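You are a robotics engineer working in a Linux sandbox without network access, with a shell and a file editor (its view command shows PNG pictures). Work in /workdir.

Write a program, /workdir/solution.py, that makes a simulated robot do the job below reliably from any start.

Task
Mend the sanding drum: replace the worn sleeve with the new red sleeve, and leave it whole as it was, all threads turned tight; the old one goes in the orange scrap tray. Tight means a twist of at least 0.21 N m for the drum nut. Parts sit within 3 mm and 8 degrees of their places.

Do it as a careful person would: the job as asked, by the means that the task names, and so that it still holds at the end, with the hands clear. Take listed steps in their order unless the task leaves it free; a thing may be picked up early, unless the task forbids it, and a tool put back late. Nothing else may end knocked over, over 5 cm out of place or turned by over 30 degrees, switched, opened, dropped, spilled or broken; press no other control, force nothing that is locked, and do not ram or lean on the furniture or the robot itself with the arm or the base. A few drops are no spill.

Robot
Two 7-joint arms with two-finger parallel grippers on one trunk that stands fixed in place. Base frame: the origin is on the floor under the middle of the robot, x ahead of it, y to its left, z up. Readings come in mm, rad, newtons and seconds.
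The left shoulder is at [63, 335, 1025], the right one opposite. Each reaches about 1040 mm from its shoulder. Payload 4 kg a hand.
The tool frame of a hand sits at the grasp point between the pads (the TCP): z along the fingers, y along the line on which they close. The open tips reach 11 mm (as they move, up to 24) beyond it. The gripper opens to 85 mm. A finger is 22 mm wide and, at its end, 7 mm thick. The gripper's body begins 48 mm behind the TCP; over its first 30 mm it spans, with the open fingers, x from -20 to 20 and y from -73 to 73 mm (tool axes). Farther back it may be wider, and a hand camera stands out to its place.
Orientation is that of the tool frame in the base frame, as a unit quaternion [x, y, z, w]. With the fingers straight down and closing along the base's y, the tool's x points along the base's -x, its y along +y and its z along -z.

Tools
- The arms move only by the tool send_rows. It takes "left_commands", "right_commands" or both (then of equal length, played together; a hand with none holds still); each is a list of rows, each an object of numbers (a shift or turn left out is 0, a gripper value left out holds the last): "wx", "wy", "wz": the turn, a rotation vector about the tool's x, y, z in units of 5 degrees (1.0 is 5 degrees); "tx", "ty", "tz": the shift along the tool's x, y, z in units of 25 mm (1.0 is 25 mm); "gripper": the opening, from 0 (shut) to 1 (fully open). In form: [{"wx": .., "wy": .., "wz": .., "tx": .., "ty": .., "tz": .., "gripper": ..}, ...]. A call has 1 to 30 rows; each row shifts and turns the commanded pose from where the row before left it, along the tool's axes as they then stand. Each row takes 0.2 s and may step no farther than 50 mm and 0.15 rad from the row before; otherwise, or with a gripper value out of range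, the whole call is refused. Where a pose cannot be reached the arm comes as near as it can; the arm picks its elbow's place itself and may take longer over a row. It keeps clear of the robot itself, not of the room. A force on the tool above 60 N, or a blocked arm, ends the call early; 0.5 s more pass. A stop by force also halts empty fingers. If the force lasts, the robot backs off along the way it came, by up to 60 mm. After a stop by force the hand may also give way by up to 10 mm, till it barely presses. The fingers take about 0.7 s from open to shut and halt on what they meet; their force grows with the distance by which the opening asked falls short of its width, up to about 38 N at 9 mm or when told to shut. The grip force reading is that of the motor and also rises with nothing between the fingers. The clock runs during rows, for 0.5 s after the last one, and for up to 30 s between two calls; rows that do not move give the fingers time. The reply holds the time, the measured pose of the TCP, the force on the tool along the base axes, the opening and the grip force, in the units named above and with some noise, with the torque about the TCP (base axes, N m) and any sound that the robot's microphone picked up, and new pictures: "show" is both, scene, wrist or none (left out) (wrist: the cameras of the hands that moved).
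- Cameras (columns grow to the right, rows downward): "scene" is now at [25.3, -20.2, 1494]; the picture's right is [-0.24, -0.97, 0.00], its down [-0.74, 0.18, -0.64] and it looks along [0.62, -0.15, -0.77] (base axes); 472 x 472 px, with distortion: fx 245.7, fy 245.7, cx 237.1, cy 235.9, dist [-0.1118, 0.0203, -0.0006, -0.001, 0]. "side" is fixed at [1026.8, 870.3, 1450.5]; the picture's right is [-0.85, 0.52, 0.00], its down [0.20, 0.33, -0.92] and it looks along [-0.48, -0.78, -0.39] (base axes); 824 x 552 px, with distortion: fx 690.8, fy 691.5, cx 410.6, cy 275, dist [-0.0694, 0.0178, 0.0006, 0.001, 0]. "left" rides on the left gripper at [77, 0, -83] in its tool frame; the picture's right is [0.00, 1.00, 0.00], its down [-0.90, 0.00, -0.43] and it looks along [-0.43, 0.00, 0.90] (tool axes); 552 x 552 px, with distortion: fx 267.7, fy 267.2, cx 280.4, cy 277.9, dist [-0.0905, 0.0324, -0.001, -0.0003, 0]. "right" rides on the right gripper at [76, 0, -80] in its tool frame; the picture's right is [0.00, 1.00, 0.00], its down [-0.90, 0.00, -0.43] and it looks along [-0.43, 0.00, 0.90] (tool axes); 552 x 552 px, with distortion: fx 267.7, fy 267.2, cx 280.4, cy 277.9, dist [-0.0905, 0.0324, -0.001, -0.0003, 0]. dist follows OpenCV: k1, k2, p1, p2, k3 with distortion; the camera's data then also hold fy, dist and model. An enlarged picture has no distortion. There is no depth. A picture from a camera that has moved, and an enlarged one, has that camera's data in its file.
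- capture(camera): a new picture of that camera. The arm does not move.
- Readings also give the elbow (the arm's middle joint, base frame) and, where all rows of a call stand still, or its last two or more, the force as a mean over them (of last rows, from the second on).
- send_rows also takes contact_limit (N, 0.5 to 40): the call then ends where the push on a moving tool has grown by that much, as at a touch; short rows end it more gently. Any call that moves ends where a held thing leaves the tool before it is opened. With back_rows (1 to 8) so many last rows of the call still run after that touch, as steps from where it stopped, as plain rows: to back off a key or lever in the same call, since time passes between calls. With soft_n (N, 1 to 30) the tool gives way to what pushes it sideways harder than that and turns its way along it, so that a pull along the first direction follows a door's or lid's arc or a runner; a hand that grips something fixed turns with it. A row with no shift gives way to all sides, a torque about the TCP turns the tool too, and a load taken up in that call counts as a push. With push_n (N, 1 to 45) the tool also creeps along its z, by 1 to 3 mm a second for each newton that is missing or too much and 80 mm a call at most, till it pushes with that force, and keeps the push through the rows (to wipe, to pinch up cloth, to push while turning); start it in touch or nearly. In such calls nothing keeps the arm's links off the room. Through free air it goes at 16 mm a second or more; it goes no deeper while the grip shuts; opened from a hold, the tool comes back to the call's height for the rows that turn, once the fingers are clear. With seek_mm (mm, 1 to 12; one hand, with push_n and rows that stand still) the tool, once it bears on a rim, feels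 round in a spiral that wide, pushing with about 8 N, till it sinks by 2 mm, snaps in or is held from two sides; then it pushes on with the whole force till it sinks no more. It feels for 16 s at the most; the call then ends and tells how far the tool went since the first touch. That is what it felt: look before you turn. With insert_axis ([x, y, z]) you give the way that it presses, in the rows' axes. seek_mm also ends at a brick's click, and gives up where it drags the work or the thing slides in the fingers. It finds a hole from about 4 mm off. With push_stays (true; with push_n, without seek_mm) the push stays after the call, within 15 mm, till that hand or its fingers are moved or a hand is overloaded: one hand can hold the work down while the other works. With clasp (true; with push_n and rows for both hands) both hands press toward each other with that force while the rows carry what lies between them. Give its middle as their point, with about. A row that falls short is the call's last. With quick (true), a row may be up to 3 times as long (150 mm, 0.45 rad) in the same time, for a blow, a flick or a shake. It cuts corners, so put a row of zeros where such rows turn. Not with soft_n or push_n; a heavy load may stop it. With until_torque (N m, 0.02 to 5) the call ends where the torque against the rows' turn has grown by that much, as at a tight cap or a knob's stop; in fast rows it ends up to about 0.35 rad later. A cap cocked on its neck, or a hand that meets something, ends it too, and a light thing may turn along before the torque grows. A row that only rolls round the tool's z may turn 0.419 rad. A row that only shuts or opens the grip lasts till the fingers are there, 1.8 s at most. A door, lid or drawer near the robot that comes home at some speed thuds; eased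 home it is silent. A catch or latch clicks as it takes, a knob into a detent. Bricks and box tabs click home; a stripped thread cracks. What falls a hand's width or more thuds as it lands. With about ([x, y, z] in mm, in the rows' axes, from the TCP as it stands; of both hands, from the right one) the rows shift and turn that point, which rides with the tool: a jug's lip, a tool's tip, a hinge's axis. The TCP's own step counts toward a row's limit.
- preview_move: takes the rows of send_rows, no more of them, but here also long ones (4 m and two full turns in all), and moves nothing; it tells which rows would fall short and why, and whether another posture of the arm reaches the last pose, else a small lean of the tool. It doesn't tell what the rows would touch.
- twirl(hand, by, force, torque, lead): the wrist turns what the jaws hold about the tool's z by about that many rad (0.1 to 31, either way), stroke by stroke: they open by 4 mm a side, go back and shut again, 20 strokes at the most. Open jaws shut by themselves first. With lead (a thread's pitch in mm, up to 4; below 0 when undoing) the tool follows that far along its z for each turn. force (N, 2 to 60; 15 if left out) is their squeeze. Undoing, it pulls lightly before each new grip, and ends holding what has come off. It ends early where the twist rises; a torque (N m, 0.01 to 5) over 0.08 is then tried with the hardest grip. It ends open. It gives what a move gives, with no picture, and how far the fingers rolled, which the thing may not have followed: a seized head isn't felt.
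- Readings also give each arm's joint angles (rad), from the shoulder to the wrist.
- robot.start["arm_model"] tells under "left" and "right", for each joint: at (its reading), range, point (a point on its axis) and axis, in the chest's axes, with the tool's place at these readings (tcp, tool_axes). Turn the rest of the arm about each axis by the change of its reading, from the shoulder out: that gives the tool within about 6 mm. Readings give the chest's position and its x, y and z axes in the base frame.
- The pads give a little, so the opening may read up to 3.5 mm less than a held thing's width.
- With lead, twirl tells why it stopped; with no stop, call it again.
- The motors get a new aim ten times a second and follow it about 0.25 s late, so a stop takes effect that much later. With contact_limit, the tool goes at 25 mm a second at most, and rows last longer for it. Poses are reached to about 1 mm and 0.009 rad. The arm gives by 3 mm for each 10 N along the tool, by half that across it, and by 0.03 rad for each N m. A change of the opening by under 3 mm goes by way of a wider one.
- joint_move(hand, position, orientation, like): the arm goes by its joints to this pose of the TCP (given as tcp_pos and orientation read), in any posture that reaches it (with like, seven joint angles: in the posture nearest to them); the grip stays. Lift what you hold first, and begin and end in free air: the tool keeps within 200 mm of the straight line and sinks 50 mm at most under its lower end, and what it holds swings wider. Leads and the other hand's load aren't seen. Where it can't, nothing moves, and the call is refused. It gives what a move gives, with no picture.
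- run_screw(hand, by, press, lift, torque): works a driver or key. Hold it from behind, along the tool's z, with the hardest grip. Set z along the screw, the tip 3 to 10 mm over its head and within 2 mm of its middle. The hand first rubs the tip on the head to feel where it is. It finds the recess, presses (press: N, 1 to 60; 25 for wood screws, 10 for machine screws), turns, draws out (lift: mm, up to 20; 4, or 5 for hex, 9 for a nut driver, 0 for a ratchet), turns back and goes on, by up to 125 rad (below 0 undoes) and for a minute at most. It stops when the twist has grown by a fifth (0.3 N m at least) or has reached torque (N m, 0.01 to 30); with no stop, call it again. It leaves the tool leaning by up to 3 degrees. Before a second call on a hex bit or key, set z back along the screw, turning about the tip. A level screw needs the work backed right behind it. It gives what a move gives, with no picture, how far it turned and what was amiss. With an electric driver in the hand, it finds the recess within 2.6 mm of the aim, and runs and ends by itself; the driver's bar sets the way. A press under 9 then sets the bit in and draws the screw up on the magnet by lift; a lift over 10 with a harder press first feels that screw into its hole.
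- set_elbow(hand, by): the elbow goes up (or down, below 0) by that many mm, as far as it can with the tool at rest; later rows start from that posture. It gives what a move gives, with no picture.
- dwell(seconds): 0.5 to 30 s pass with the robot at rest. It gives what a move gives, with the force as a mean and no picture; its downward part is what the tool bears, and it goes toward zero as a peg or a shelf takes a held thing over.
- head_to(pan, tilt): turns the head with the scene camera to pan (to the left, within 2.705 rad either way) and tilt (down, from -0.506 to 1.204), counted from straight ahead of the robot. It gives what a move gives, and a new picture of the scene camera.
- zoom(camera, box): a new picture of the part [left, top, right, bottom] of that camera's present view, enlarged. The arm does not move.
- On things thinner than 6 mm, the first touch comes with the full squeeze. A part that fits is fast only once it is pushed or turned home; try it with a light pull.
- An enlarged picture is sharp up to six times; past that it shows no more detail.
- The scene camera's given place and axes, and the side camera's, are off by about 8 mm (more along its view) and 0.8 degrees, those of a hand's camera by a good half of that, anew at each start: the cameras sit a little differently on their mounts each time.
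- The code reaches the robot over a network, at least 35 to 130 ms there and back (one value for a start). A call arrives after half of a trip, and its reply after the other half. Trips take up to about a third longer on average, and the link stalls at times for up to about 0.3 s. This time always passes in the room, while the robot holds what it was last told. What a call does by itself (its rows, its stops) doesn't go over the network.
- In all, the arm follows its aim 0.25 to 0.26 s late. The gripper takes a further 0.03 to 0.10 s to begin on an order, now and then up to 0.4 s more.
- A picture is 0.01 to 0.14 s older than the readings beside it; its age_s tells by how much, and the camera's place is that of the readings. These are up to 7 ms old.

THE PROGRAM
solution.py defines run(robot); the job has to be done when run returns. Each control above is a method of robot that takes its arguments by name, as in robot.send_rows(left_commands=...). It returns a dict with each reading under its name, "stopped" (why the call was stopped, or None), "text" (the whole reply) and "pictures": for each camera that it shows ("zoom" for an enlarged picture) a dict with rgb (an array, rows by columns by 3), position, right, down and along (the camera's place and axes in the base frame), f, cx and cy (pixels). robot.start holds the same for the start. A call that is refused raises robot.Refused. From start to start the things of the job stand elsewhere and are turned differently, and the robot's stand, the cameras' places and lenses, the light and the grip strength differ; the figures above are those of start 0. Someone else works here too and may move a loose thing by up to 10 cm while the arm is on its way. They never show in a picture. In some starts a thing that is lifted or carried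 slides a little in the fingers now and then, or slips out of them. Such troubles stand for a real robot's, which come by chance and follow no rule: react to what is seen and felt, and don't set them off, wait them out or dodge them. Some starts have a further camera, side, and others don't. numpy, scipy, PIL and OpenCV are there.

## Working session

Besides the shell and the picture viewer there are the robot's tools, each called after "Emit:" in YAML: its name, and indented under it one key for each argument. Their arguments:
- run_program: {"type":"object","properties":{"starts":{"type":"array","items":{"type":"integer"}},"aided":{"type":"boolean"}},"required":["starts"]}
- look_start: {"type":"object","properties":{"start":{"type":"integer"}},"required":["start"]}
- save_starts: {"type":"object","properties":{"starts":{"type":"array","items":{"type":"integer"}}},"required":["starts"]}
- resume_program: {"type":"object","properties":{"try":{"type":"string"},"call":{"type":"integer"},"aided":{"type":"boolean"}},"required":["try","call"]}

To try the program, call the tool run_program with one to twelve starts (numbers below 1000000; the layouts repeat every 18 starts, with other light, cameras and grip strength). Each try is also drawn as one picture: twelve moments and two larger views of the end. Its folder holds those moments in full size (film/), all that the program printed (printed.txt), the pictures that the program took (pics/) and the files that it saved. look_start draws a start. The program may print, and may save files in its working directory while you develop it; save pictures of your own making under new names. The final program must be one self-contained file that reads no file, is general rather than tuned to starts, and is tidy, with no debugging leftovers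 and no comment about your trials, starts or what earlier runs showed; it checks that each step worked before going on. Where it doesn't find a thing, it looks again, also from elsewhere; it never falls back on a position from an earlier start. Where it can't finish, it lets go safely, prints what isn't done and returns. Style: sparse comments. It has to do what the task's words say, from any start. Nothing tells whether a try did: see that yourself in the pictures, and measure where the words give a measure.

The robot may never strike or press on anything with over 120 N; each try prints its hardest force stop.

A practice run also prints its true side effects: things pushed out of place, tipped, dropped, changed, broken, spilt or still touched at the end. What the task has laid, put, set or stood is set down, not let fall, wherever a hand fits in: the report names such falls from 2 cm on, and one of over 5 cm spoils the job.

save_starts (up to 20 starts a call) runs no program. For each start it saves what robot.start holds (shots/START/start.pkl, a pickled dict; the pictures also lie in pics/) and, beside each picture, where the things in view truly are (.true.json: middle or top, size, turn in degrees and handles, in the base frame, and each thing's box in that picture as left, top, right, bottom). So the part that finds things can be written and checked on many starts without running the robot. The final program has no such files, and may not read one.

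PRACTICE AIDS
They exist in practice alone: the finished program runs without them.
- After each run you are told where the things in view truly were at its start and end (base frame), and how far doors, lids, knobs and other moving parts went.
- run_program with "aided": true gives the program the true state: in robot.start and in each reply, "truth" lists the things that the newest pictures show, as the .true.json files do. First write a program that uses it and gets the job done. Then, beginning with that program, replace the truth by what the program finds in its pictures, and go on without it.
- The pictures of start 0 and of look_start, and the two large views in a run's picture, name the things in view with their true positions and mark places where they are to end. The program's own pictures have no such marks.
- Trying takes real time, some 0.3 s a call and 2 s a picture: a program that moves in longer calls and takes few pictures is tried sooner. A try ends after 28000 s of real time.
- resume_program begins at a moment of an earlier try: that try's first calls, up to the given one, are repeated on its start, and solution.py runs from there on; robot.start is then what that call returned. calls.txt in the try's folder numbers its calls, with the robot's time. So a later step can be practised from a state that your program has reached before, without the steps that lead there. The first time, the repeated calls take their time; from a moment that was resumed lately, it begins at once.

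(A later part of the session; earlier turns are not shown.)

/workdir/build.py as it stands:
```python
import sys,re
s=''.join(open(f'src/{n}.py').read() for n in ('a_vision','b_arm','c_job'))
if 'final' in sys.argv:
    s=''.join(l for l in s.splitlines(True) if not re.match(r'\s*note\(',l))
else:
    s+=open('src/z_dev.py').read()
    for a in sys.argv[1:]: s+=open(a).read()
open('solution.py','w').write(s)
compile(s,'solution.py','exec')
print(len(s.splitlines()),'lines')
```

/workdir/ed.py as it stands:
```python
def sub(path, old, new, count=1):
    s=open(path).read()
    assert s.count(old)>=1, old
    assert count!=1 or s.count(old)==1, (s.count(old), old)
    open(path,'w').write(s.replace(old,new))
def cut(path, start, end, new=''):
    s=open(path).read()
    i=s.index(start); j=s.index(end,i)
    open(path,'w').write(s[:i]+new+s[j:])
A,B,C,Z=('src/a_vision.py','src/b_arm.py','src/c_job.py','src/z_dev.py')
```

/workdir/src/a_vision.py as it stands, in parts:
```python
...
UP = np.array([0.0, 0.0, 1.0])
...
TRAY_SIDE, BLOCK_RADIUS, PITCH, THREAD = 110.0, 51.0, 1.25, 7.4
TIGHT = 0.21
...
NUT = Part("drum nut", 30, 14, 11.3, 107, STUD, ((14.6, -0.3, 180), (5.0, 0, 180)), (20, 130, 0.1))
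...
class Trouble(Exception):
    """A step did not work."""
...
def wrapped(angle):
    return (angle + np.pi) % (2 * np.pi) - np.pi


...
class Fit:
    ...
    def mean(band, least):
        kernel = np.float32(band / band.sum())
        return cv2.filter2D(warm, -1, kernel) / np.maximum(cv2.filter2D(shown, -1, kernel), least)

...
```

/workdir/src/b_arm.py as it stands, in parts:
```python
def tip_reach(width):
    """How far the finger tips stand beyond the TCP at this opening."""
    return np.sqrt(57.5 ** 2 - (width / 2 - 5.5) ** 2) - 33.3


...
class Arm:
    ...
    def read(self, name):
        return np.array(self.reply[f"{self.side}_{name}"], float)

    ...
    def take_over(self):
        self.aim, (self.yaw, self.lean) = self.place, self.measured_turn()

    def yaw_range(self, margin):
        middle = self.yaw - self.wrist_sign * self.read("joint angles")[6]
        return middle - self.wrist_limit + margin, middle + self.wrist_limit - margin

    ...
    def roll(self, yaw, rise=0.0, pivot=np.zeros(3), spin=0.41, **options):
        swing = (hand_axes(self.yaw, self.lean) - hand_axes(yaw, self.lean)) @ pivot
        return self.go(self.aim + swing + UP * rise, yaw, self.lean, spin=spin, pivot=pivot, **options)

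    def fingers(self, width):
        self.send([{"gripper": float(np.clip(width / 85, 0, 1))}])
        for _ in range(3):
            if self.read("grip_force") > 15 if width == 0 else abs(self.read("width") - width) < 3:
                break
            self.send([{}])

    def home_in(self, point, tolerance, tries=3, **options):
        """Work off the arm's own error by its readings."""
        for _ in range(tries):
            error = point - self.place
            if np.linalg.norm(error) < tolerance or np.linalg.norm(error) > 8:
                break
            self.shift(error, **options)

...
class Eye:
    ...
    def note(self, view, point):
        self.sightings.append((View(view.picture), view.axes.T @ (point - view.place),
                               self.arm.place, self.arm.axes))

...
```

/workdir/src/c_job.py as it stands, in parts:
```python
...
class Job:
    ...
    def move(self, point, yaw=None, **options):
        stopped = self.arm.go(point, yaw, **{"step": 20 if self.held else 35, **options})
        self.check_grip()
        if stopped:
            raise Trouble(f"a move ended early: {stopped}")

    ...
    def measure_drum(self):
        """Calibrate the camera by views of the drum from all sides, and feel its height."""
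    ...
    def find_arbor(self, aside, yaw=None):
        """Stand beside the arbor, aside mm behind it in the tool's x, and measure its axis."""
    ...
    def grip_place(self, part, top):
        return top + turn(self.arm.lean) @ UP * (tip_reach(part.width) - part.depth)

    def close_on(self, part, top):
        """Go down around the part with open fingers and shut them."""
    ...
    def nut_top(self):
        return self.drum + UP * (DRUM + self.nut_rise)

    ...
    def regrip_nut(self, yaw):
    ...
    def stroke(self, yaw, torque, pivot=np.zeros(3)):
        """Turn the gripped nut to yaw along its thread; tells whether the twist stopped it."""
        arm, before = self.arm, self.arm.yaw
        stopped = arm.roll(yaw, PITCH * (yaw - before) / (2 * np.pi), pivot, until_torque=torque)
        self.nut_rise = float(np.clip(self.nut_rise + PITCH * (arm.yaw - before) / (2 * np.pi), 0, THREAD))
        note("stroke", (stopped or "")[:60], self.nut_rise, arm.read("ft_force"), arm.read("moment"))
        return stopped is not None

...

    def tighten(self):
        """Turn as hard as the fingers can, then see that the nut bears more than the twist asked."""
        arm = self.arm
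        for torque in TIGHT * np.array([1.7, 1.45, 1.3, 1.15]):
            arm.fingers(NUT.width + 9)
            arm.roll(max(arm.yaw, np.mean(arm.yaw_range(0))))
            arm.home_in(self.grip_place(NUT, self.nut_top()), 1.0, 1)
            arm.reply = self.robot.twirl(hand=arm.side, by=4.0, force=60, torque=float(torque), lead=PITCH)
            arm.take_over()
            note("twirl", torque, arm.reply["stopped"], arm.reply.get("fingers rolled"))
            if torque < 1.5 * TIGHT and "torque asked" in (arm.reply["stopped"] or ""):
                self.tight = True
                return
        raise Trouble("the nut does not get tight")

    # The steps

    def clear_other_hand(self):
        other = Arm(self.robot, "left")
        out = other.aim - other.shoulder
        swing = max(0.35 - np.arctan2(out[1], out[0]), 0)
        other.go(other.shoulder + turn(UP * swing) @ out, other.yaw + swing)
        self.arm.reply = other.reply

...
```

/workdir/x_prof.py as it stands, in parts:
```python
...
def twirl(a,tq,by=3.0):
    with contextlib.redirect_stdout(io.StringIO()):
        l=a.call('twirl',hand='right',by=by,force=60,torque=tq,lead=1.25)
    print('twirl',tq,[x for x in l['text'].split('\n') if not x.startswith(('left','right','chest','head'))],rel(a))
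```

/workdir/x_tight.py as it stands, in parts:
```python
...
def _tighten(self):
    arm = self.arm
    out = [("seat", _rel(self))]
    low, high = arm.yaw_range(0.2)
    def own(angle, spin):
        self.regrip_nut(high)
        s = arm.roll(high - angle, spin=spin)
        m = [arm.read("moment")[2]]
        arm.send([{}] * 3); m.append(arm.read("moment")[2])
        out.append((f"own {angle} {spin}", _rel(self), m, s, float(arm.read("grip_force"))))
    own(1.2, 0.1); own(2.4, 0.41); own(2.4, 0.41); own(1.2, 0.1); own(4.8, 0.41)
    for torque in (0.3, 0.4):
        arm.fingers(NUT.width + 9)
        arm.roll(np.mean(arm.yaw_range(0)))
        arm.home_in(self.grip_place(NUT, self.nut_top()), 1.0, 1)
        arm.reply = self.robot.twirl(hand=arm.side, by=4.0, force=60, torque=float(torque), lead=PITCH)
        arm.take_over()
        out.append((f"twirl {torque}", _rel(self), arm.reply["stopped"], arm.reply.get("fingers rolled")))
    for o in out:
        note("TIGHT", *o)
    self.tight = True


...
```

```bash
cd /workdir && for r in runs/016_*; do echo $r; grep -h "TIGHT\|PHASE\|>> stroke\|>> pull\|seated drum\|>> inspect\|TROUBLE\|>> sits" $r/log.txt | sed 's/np.float64//g; s/stopped in row/sr/; s/(right hand): the torque grew by the amoun//' | cut -c1-170 | awk '/PHASE/{p=1} p||/sits|TROUBLE/'; done
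```

```text
runs/016_start2
[184 327s] >> sits None [512.74  60.37 875.17]
[209 358s] >> sits None [512.24  61.29 883.17]
[229 383s] >> sits None [512.68  59.77 909.17]
[249 411s] >> sits None [512.73  60.6  917.17]
[249 411s] >> PHASE -0.994
[265 430s] >> seated drum nut [-0.14  0.07 -0.1 ] [0.2 0.  0.3]
[268 437s] >> stroke  6.451 [-0.2 -0.2 -0.1] [-0.08  0.03  0.03]
[269 438s] >> pull 0.000 -5.500
[275 452s] >> stroke  5.316 [-0.3 -2.4  2.7] [-0.12 -0.08  0.03]
[279 465s] >> stroke  4.180 [-0.2 -2.4  1.3] [-0.11 -0.13 -0.01]
[284 479s] >> stroke  3.044 [-1.  -0.4  2.6] [-0.04  0.01  0.04]
[288 492s] >> stroke  1.908 [-1.8 -2.3 -0.2] [-0.06  0.09  0.  ]
[292 505s] >> stroke  0.773 [1.9 1.4 3.8] [-0.05 -0.02  0.02]
[297 518s] >> stroke sr 12  0.000 [-0.5 -0.5  0.5] [-0.02  0.    0.02]
[338 618s] >> TIGHT seat (98.000, 135.000, 135.000)
[338 618s] >> TIGHT own 1.2 0.1 (55.000, 123.000, 135.000) [(0.3), (0.2)] None 44.700
[338 618s] >> TIGHT own 2.4 0.41 (11.000, 117.000, 130.000) [(0.14), (0.22)] None 44.900
[338 618s] >> TIGHT own 2.4 0.41 (9.000, 75.000, 124.000) [(-0.21), (-0.18)] None 45.000
[338 618s] >> TIGHT own 1.2 0.1 (8.000, 51.000, 121.000) [(0.16), (0.12)] None 44.900
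[338 618s] >> TIGHT own 4.8 0.41 (5.000, -33.000, 102.000) [(0.08), (0.22)] None 44.800
[338 618s] >> TIGHT twirl 0.3 (4.000, -24.000, 102.000) the twist at the wrist rose to the torque asked for 0.035
[338 618s] >> TIGHT twirl 0.4 (-1.000, -45.000, 79.000) None 3.997
[349 631s] >> inspect [  0.21  -0.09 121.  ] 0.863 [(1.0), (1.0), (1.0)]
runs/016_start3
[187 336s] >> sits None [ 547.8  -115.69  874.77]
[208 364s] >> sits None [ 546.66 -116.41  882.77]
[228 390s] >> sits None [ 548.44 -116.09  908.77]
[249 415s] >> sits None [ 548.94 -116.98  916.77]
[249 415s] >> PHASE -2.614
[266 440s] >> seated drum nut [-1.58 -0.04 -0.2 ] [-0.6 -0.4  0.4]
[269 447s] >> stroke  6.347 [-0.9 -1.3 -0.5] [-0.05 -0.17  0.03]
[270 448s] >> pull 0.100 -4.600
[276 461s] >> stroke  5.211 [-0.2  0.3  2.7] [0.03 0.02 0.04]
[281 474s] >> stroke  4.075 [0.  0.4 2. ] [ 0.   -0.03  0.  ]
[286 488s] >> stroke  2.940 [-0.5 -1.5 -0.1] [-0.06 -0.02  0.01]
[290 500s] >> stroke  1.804 [-1.2 -0.9  1.7] [ 0.03 -0.02 -0.01]
[294 513s] >> stroke  0.668 [-0.7 -0.4  0.4] [0.02 0.06 0.07]
[298 524s] >> stroke sr 11  0.000 [-0.1 -0.5 -0.2] [-0.05  0.04  0.01]
[339 626s] >> TIGHT seat (-54.000, 138.000, 135.000)
[339 626s] >> TIGHT own 1.2 0.1 (-95.000, 124.000, 135.000) [(0.23), (0.16)] None 43.800
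[339 626s] >> TIGHT own 2.4 0.41 (-132.001, 125.000, 133.000) [(0.1), (0.06)] None 43.400
[339 626s] >> TIGHT own 2.4 0.41 (-134.001, 120.000, 132.000) [(0.15), (0.16)] None 43.000
[339 626s] >> TIGHT own 1.2 0.1 (-136.001, 118.000, 131.000) [(0.26), (0.18)] None 43.800
[339 626s] >> TIGHT own 4.8 0.41 (-139.001, 112.000, 126.000) [(0.19), (0.26)] None 43.600
[339 626s] >> TIGHT twirl 0.3 (-140.001, 120.000, 126.000) the twist at the wrist rose to the torque asked for 0.349
[339 626s] >> TIGHT twirl 0.4 (-145.001, 117.000, 120.000) None 3.997
[355 649s] >> inspect [  0.19  -0.03 121.  ] 0.896 [(1.0), (1.0), (1.0)]
runs/016_start4
[185 364s] >> sits None [653.15 -10.16 875.18]
[208 409s] >> sits None [654.25 -10.85 883.18]
[229 441s] >> sits None [653.37 -10.74 909.18]
[239 456s] >> TROUBLE the pressure plate left the fingers
[274 511s] >> sits None [654.52 -10.06 917.18]
[277 514s] >> PHASE -1.105
[294 537s] >> seated drum nut [ 0.12  0.18 -0.5 ] [-0.6  0.5  0.8]
[297 545s] >> stroke  6.314 [ 0.6  0.  -0.3] [-0.01 -0.01  0.01]
[298 546s] >> pull 0.000 -4.600
[304 563s] >> stroke  5.178 [ 0.9 -0.4  3.2] [-0.11 -0.14  0.05]
[308 577s] >> stroke  4.042 [ 2.1 -1.2  1.7] [-0.12 -0.19  0.  ]
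[313 594s] >> stroke  2.907 [1.2 0.  0.8] [-0.01  0.03  0.  ]
[318 609s] >> stroke  1.771 [ 0.8 -0.3  2.9] [-0.04 -0.02  0.  ]
[323 625s] >> stroke  0.635 [ 1.2  2.  -0.2] [0.04 0.02 0.01]
[328 640s] >> stroke sr 10  0.000 [0.4 0.3 1. ] [ 0.04 -0.05  0.01]
[367 746s] >> TIGHT seat (116.000, 138.000, 135.000)
[367 746s] >> TIGHT own 1.2 0.1 (77.000, 124.000, 135.000) [(0.2), (0.18)] None 33.600
[367 746s] >> TIGHT own 2.4 0.41 (39.000, 120.000, 133.000) [(0.23), (0.21)] None 33.700
[367 746s] >> TIGHT own 2.4 0.41 (37.000, 119.000, 130.000) [(0.15), (0.21)] None 33.600
[367 746s] >> TIGHT own 1.2 0.1 (34.000, 119.000, 129.000) [(0.15), (0.12)] None 33.400
[367 746s] >> TIGHT own 4.8 0.41 (31.000, 109.000, 120.000) [(0.23), (0.17)] None 33.600
[367 746s] >> TIGHT twirl 0.3 (30.000, 114.000, 120.000) the twist at the wrist rose to the torque asked for 0.401
[367 746s] >> TIGHT twirl 0.4 (25.000, 104.000, 110.000) None 3.997
[377 759s] >> inspect [  0.05  -0.05 121.  ] 0.948 [(1.0), (1.0), (1.0)]
runs/016_start5
[190 337s] >> sits None [511.77 -81.56 875.06]
[210 363s] >> sits None [512.17 -81.85 883.06]
[231 388s] >> sits None [512.25 -81.76 909.06]
[252 414s] >> sits None [512.89 -82.21 917.06]
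[252 414s] >> PHASE -0.773
[269 439s] >> seated drum nut [-0.56  0.32 -0.2 ] [ 0.  -0.6  0. ]
[272 446s] >> stroke  6.354 [-0.2 -0.9  0.1] [ 0.06 -0.1   0.03]
[273 447s] >> pull 0.000 -2.300
[279 460s] >> stroke  5.218 [ 0.  -1.   0.2] [-0.03  0.04 -0.01]
[283 472s] >> stroke  4.082 [ 0.  -0.8 -0.8] [-0.02  0.03  0.06]
[287 484s] >> stroke  2.946 [ 0.   0.9 -0.2] [-0.04  0.02  0.07]
[292 497s] >> stroke  1.811 [-0.4 -0.1  1.9] [-0.03  0.05  0.02]
[296 509s] >> stroke  0.675 [-0.3  0.4 -0.4] [-0.02  0.04  0.04]
[301 521s] >> stroke sr 11  0.000 [ 0.3 -1.3  0.6] [-0.06 -0.04  0.02]
[346 613s] >> TIGHT seat (-51.000, 137.000, 135.000)
[346 613s] >> TIGHT own 1.2 0.1 (-89.000, 125.000, 135.000) [(0.17), (0.13)] None 34.200
[346 613s] >> TIGHT own 2.4 0.41 (-119.000, 122.000, 134.000) [(0.2), (0.2)] None 34.200
[346 613s] >> TIGHT own 2.4 0.41 (-121.000, 121.000, 133.000) [(0.12), (0.18)] None 33.600
[346 613s] >> TIGHT own 1.2 0.1 (-122.000, 120.000, 131.000) [(0.1), (0.16)] None 33.800
[346 613s] >> TIGHT own 4.8 0.41 (-126.000, 113.000, 125.000) [(0.2), (0.19)] None 34.100
[346 613s] >> TIGHT twirl 0.3 (-126.000, 119.000, 125.000) the twist at the wrist rose to the torque asked for 0.192
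[346 613s] >> TIGHT twirl 0.4 (-132.001, 118.000, 123.000) None 3.997
[362 635s] >> inspect [  0.19   0.09 121.  ] 0.834 [(1.0), (1.0), (1.0)]
```

View /workdir/runs/016_start2/film.png

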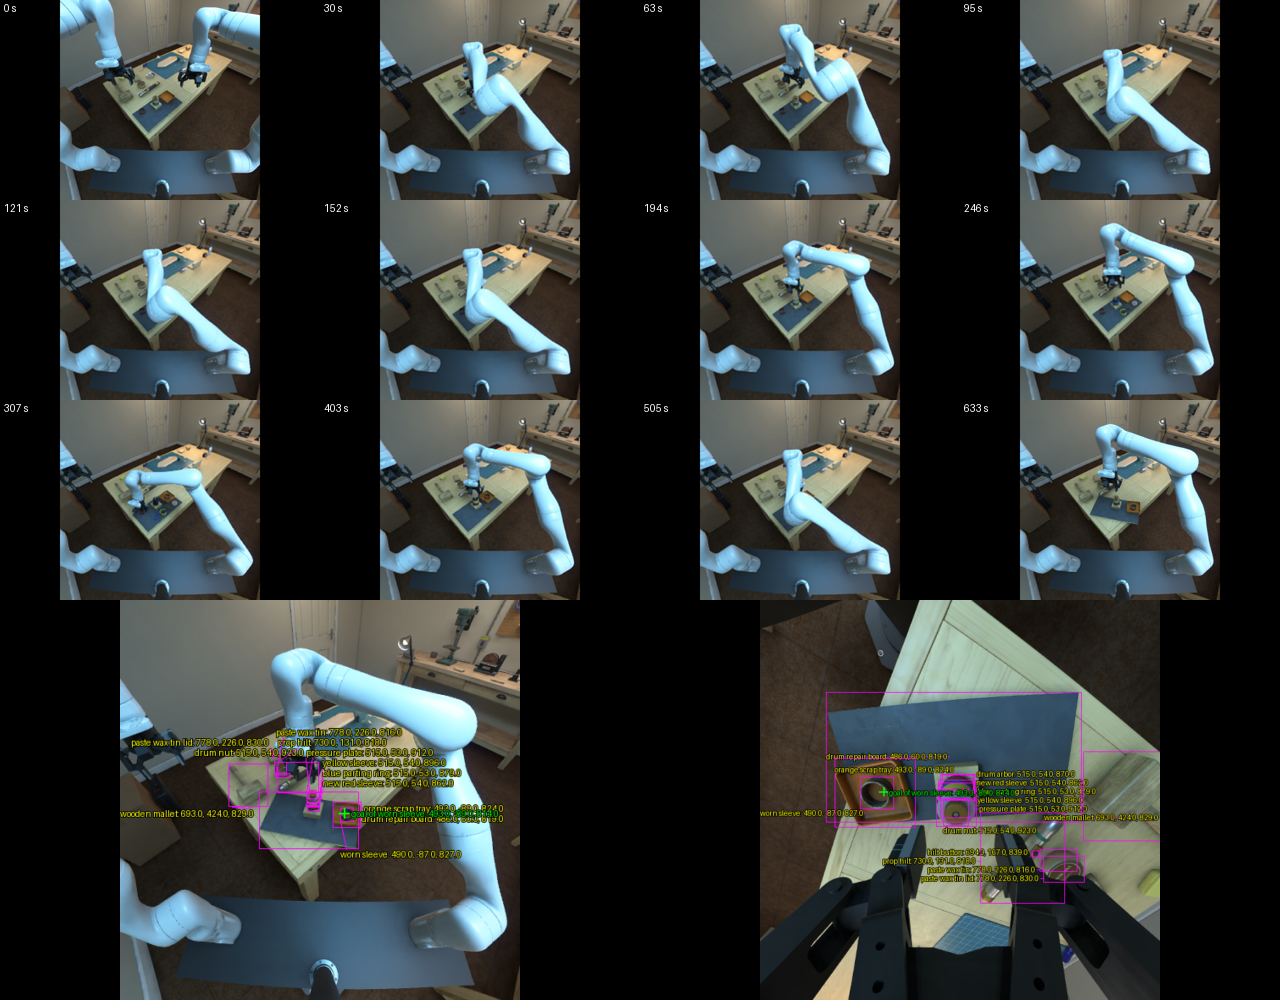

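```bash
cd /workdir && cat > x_tight2.py <<'EOF'


def _rel(job):
    r = job.robot.zoom(camera="right", box=[180, 180, 380, 380])
    T = {t["name"]: t for t in r["truth"]}
    g = lambda n: T[n]["yaw"] if n in T else np.nan
    return [round(wrapped(np.radians(g("drum nut") - g("drum arbor"))) * 57.296), g("drum arbor"), g("drum repair board")]


def _mend(self):
    arm = self.arm
    self.clear_other_hand(); self.measure_drum(); self.find_arbor(0, arm.yaw)
    low, high = arm.yaw_range(0.2)
    arm.roll(low)
    self.move(self.nut_top() + UP * (tip_reach(NUT.width) + 12), width=NUT.width + 14, rest=2)
    self.close_on(NUT, self.nut_top())
    def profile(step, n):
        out = []
        for _ in range(n):
            arm.roll(arm.yaw + step); m = arm.read("moment")[2]
            r = _rel(self)
            out.append(f"{r[0]}/{r[1]:.0f}:{m:.2f}")
        note("TIGHT profile", " ".join(out))
    note("TIGHT start", _rel(self), arm.read("grip_force"))
    profile(0.14, 20)
    self.regrip_nut(high)
    profile(-0.14, 26)
    def loosen():
        low, high = arm.yaw_range(0.2)
        self.regrip_nut(low); arm.roll(low + 3.6)
        self.regrip_nut(high); self.stroke(low, 0.14); self.nut_rise = 0
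        return _rel(self)
    def tw(torque):
        arm.fingers(NUT.width + 9)
        arm.roll(max(arm.yaw, np.mean(arm.yaw_range(0))))
        arm.home_in(self.grip_place(NUT, self.nut_top()), 1.0, 1)
        arm.reply = self.robot.twirl(hand=arm.side, by=4.0, force=60, torque=float(torque), lead=PITCH)
        arm.take_over()
        return torque, _rel(self), (arm.reply["stopped"] or "-")[-20:], arm.reply.get("fingers rolled")
    def own(angle, spin, **k):
        high = arm.yaw_range(0.2)[1]
        self.regrip_nut(high)
        s = arm.roll(high - angle, spin=spin, **k)
        m = float(arm.read("moment")[2]); f = float(arm.read("ft_force")[2])
        arm.fingers(NUT.width + 9)
        return "own", angle, spin, k, _rel(self), m, f, (s or "-")[:18]
    note("TIGHT", loosen(), tw(0.25), tw(0.3), tw(0.357))
    note("TIGHT", loosen(), tw(0.357), tw(0.304))
    note("TIGHT", loosen(), own(2.8, 0.41), tw(0.3))
    note("TIGHT", loosen(), own(2.8, 0.1), tw(0.3))
    note("TIGHT", loosen(), own(2.8, 0.1, until_torque=0.26), own(1.5, 0.1, until_torque=0.3), own(1.5, 0.1, until_torque=0.34))
    note("TIGHT", loosen(), own(2.8, 0.2, push_n=6), tw(0.3))


Job.mend = _mend
EOF
python build.py x_tight2.py
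```

```text
1318 lines
```

Emit:
run_program:
  starts: [5,2]
  aided: true

```text
start 5: the program ran to its end; ended at 414 s after 269 calls; force stops 0; side effects: none; picture: runs/017_start5/film.png
truly, at the start (base frame, mm): new red sleeve middle [370.0, 19.0, 823.0], turned -119.0 degrees; blue parting ring middle [513.0, -81.0, 879.0], turned 135.0 degrees; yellow sleeve middle [513.0, -81.0, 896.0], turned 135.0 degrees; pressure plate middle [513.0, -81.0, 913.0], turned 135.0 degrees; drum nut middle [513.0, -81.0, 924.0], turned 135.0 degrees; worn sleeve middle [513.0, -81.0, 862.0], turned 135.0 degrees; scrap top [608.0, -177.0, 814.0], turned 135.0 degrees; drum arbor middle [513.0, -81.0, 870.0], turned 135.0 degrees; wooden mallet middle [693.0, 283.0, 829.0], turned -139.0 degrees; hilt button middle [683.0, 25.0, 839.0], slid to -0.0 (shut 0.0, open 2.0); drum repair board middle [491.0, -103.0, 819.0], turned 135.0 degrees; orange scrap tray middle [608.0, -177.0, 824.0], turned 135.0 degrees; prop hilt middle [721.0, -9.0, 818.0], turned 138.0 degrees; paste wax tin lid middle [778.0, 85.0, 830.0], turned 135.0 degrees
truly, at the end (base frame, mm): new red sleeve middle [374.0, 25.0, 823.0], turned -121.0 degrees; blue parting ring middle [511.0, -82.0, 879.0], turned 111.0 degrees; yellow sleeve middle [511.0, -82.0, 896.0], turned 105.0 degrees; pressure plate middle [511.0, -82.0, 912.0], turned 98.0 degrees; drum nut middle [511.0, -82.0, 923.0], turned 60.0 degrees; worn sleeve middle [511.0, -82.0, 862.0], turned 118.0 degrees; scrap top [602.0, -182.0, 814.0], turned 132.0 degrees; drum arbor middle [511.0, -82.0, 870.0], turned 125.0 degrees; drum repair board middle [489.0, -102.0, 819.0], turned 131.0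 degrees; orange scrap tray middle [602.0, -182.0, 824.0], turned 132.0 degrees; hilt button middle [683.0, 25.0, 839.0], slid to -0.0 (shut 0.0, open 2.0); prop hilt middle [721.0, -9.0, 818.0], turned 138.0 degrees; paste wax tin lid middle [778.0, 85.0, 830.0], turned 135.0 degrees; paste wax tin middle [778.0, 85.0, 816.0], turned 135.0 degrees; wooden mallet middle [693.0, 283.0, 829.0], turned -139.0 degrees
truly, parts that move: hilt button slides from 0 (shut) to 2 (open) mm: -0 at the start, -0 to -0 on the way, -0 at the end
Not done: the worn sleeve is not in the tray; the drum is not seen whole with the red sleeve; the nut is not tightened.
calls 269 time 414.4

start 2: the program ran to its end; ended at 411 s after 271 calls; force stops 0; side effects: none; picture: runs/017_start2/film.png
truly, at the start (base frame, mm): new red sleeve middle [448.0, 172.0, 823.0], turned 109.0 degrees; blue parting ring middle [513.0, 60.0, 879.0], turned 135.0 degrees; yellow sleeve middle [513.0, 60.0, 896.0], turned 135.0 degrees; pressure plate middle [513.0, 60.0, 913.0], turned 135.0 degrees; drum nut middle [513.0, 60.0, 924.0], turned 135.0 degrees; worn sleeve middle [513.0, 60.0, 862.0], turned 135.0 degrees; scrap top [608.0, -35.0, 814.0], turned 135.0 degrees; drum arbor middle [513.0, 60.0, 870.0], turned 135.0 degrees; orange scrap tray middle [608.0, -35.0, 824.0], turned 135.0 degrees; drum repair board middle [491.0, 39.0, 819.0], turned 135.0 degrees; hilt button middle [683.0, 167.0, 839.0], slid to -0.0 (shut 0.0, open 2.0); wooden mallet middle [693.0, 424.0, 829.0], turned -139.0 degrees
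truly, at the end (base frame, mm): new red sleeve middle [461.0, 176.0, 823.0], turned 93.0 degrees; blue parting ring middle [512.0, 58.0, 879.0], turned 99.0 degrees; yellow sleeve middle [512.0, 58.0, 896.0], turned 92.0 degrees; pressure plate middle [512.0, 58.0, 912.0], turned 85.0 degrees; drum nut middle [512.0, 59.0, 923.0], turned 42.0 degrees; worn sleeve middle [512.0, 58.0, 862.0], turned 106.0 degrees; scrap top [584.0, -59.0, 814.0], turned 122.0 degrees; drum arbor middle [512.0, 59.0, 870.0], turned 113.0 degrees; drum repair board middle [485.0, 44.0, 819.0], turned 118.0 degrees; orange scrap tray middle [584.0, -59.0, 824.0], turned 122.0 degrees; hilt button middle [683.0, 167.0, 839.0], slid to -0.0 (shut 0.0, open 2.0); prop hilt middle [721.0, 132.0, 818.0], turned 138.0 degrees; paste wax tin lid middle [778.0, 226.0, 830.0], turned 135.0 degrees; paste wax tin middle [778.0, 226.0, 816.0], turned 135.0 degrees; wooden mallet middle [693.0, 424.0, 829.0], turned -139.0 degrees
truly, parts that move: hilt button slides from 0 (shut) to 2 (open) mm: -0 at the start, -0 to -0 on the way, -0 at the end
Not done: the worn sleeve is not in the tray; the drum is not seen whole with the red sleeve; the nut is not tightened.
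calls 271 time 410.9
```

```bash
cd /workdir && for r in runs/017_*; do echo $r; grep -h "TIGHT\|Error" $r/log.txt | sed 's/np.float64//g' | cut -c1-520; done
```

```text
runs/017_start2
[38 64s] >> TIGHT start [0, 135.0, 135.0] 44.8
[78 81s] >> TIGHT profile 1/142:-0.09 8/143:-0.11 14/144:-0.11 22/144:-0.15 29/144:-0.11 36/144:-0.11 43/144:-0.13 51/144:-0.15 59/144:-0.11 68/143:-0.05 76/143:-0.10 84/143:-0.05 93/142:-0.03 101/142:-0.05 110/141:-0.03 118/141:-0.04 126/141:-0.03 134/141:-0.03 142/141:-0.02 150/141:-0.04
[133 110s] >> TIGHT profile 150/133:0.04 146/129:0.03 138/129:-0.01 130/129:0.03 122/129:-0.02 114/129:0.02 106/129:-0.03 98/129:0.03 90/129:0.01 81/130:0.02 73/130:0.01 65/130:0.05 57/130:0.00 49/130:0.04 41/130:0.02 32/131:0.01 25/130:0.04 20/127:0.07 14/126:0.06 10/125:0.09 3/125:0.11 -2/124:0.17 -10/124:0.16 -16/123:0.20 -23/123:0.18 -31/123:0.20
[155 178s] >> TIGHT [-2, 136.0, 135.0] (0.250, [-20, 129.0, 135.0], the torque asked for, 0.489) (0.300, [-33, 129.0, 135.0], the torque asked for, 0.297) (0.357, [-54, 128.0, 135.0], the torque asked for, 0.908)
[175 238s] >> TIGHT [10, 135.0, 135.0] (0.357, [-71, 122.0, 128.0], -, 3.997) (0.304, [-71, 122.0, 128.0], the torque asked for, 0.035)
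[197 280s] >> TIGHT [4, 136.0, 129.0] (own, 2.800, 0.410, {}, [-78, 121.0, 126.0], 0.240, -0.500, -) (0.300, [-78, 119.0, 125.0], the torque asked for, 0.052)
[218 323s] >> TIGHT [32, 126.0, 128.0] (own, 2.800, 0.100, {}, [-57, 119.0, 123.0], 0.190, 0.500, -) (0.300, [-60, 117.0, 123.0], the torque asked for, 0.035)
[248 364s] >> TIGHT [10, 128.0, 124.0] (own, 2.800, 0.100, {'until_torque': 0.26}, [-7, 118.0, 124.0], 0.110, 0.400, stopped in row 8 () (own, 1.500, 0.100, {'until_torque': 0.3}, [-30, 118.0, 123.0], 0.250, 0.400, stopped in row 7 () (own, 1.500, 0.100, {'until_torque': 0.34}, [-39, 118.0, 122.0], 0.250, 0.600, stopped in row 5 ()
[269 408s] >> TIGHT [13, 126.0, 122.0] (own, 2.800, 0.200, {'push_n': 6}, [-70, 113.0, 119.0], 0.340, 7.000, -) (0.300, [-71, 113.0, 118.0], the torque asked for, 0.035)
runs/017_start5
[41 74s] >> TIGHT start [0, 135.0, 135.0] 33.6
[81 91s] >> TIGHT profile 0/143:-0.07 8/143:-0.08 14/144:-0.12 21/144:-0.09 28/145:-0.19 36/145:-0.13 45/144:-0.09 53/144:-0.08 60/144:-0.09 69/143:-0.09 78/143:-0.05 86/142:-0.06 95/142:-0.06 103/142:-0.02 111/142:-0.05 120/141:-0.01 128/141:-0.01 136/141:-0.01 144/141:0.00 152/141:0.01
[137 119s] >> TIGHT profile 151/134:0.04 145/131:-0.01 140/129:0.01 131/129:-0.01 124/129:-0.01 115/129:0.01 108/129:0.00 99/129:0.06 91/129:0.00 83/129:0.02 75/129:0.04 67/129:0.03 59/129:0.02 51/129:0.01 43/129:0.05 36/129:0.01 27/129:0.01 22/127:0.17 16/126:0.12 11/125:0.12 9/125:0.17 4/124:0.15 -3/124:0.12 -10/124:0.19 -16/123:0.23 -25/124:0.18
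[159 187s] >> TIGHT [-4, 134.0, 135.0] (0.250, [-22, 129.0, 135.0], the torque asked for, 0.192) (0.300, [-36, 129.0, 135.0], the torque asked for, 0.838) (0.357, [-48, 128.0, 135.0], the torque asked for, 0.838)
[178 247s] >> TIGHT [1, 141.0, 134.0] (0.357, [-61, 127.0, 133.0], -, 3.997) (0.304, [-63, 127.0, 133.0], the torque asked for, 0.593)
[198 286s] >> TIGHT [4, 138.0, 133.0] (own, 2.800, 0.410, {}, [-68, 127.0, 133.0], 0.180, 1.000, -) (0.300, [-69, 127.0, 133.0], the torque asked for, 0.192)
[218 328s] >> TIGHT [5, 140.0, 133.0] (own, 2.800, 0.100, {}, [-55, 127.0, 132.0], 0.160, 1.300, -) (0.300, [-56, 126.0, 132.0], the torque asked for, 0.192)
[246 369s] >> TIGHT [7, 136.0, 132.0] (own, 2.800, 0.100, {'until_torque': 0.26}, [-11, 126.0, 132.0], 0.130, 0.400, stopped in row 10 ) (own, 1.500, 0.100, {'until_torque': 0.3}, [-36, 127.0, 132.0], 0.150, -0.400, stopped in row 14 ) (own, 1.500, 0.100, {'until_torque': 0.34}, [-40, 125.0, 132.0], 0.210, 0.100, stopped in row 3 ()
[267 412s] >> TIGHT [1, 138.0, 132.0] (own, 2.800, 0.200, {'push_n': 6}, [-64, 125.0, 131.0], 0.150, 6.800, fell short) (0.300, [-65, 125.0, 131.0], the torque asked for, 0.209)
```

```bash
cd /workdir && python - <<'EOF'
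from ed import *
cut(C,'    def tighten(self','    # The steps','''    def twist_reaches(self, torque):
        arm = self.arm
        arm.fingers(NUT.width + 9)
        arm.roll(max(arm.yaw, np.mean(arm.yaw_range(0))))
        arm.home_in(self.grip_place(NUT, self.nut_top()), 1.0, 1)
        arm.reply = self.robot.twirl(hand=arm.side, by=4.0, force=60, torque=torque, lead=PITCH)
        arm.take_over()
        note("twirl", torque, arm.reply["stopped"], arm.reply.get("fingers rolled"))
        return "torque asked" in (arm.reply["stopped"] or "")

    def tighten(self):
        """Turn till the twist is well over the one asked, then once more; longer strokes drag the board."""
        if not any(self.twist_reaches(TIGHT * margin) for margin in (1.45, 1.3, 1.15)):
            raise Trouble("the nut does not get tight")
        self.regrip_nut(self.arm.yaw + 0.8)
        self.arm.roll(self.arm.yaw - 1.6)
        note("last stroke", self.arm.read("moment"))
        self.arm.fingers(NUT.width + 14)
        self.tight = True

''')
EOF
grep -h -i "crack\|thud\|click" runs/01[4-7]*/log.txt | cut -c1-250 | head; grep -h "twirl 0r" runs/01[4-7]*/log.txt | grep -o "q7 [-0-9.]*" | sort | awk '{printf "%s ", $2}'; python build.py
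```

```text
[147 290s] send_rows 6r  [573.8, -61.4, 868.2] F[-0.1, -0.1, -0.3] M[0.03, 0.01, -0.01] w0.1 g26.9 q7 2.435 stopped in row 6 (right hand): the held thing left the tool; the commanded pose is now the ['heard: thud']
-0.014 -0.051 -0.106 -0.11 -0.115 -0.148 -0.176 -0.178 -0.178 -0.264 -0.297 -0.307 -0.316 -0.358 -0.358 -0.428 -0.487 -0.497 -0.538 -0.585 -0.679 -0.74 -0.791 -0.798 -0.813 -0.883 -0.906 -0.908 -0.925 -1.012 -1.058 -1.169 0.175 0.182 0.197 0.281 0.433 0.621 1268 lines
```

```bash
cd /workdir && python - <<'EOF'
from ed import *
sub(C,'arm.roll(max(arm.yaw, np.mean(arm.yaw_range(0))))','arm.roll(np.mean(arm.yaw_range(0)))')
sub(C,'''        self.regrip_nut(self.arm.yaw + 0.8)
''','''        self.regrip_nut(np.mean(self.arm.yaw_range(0)) + 0.8)
''')
EOF
python build.py
```

```text
1268 lines
```

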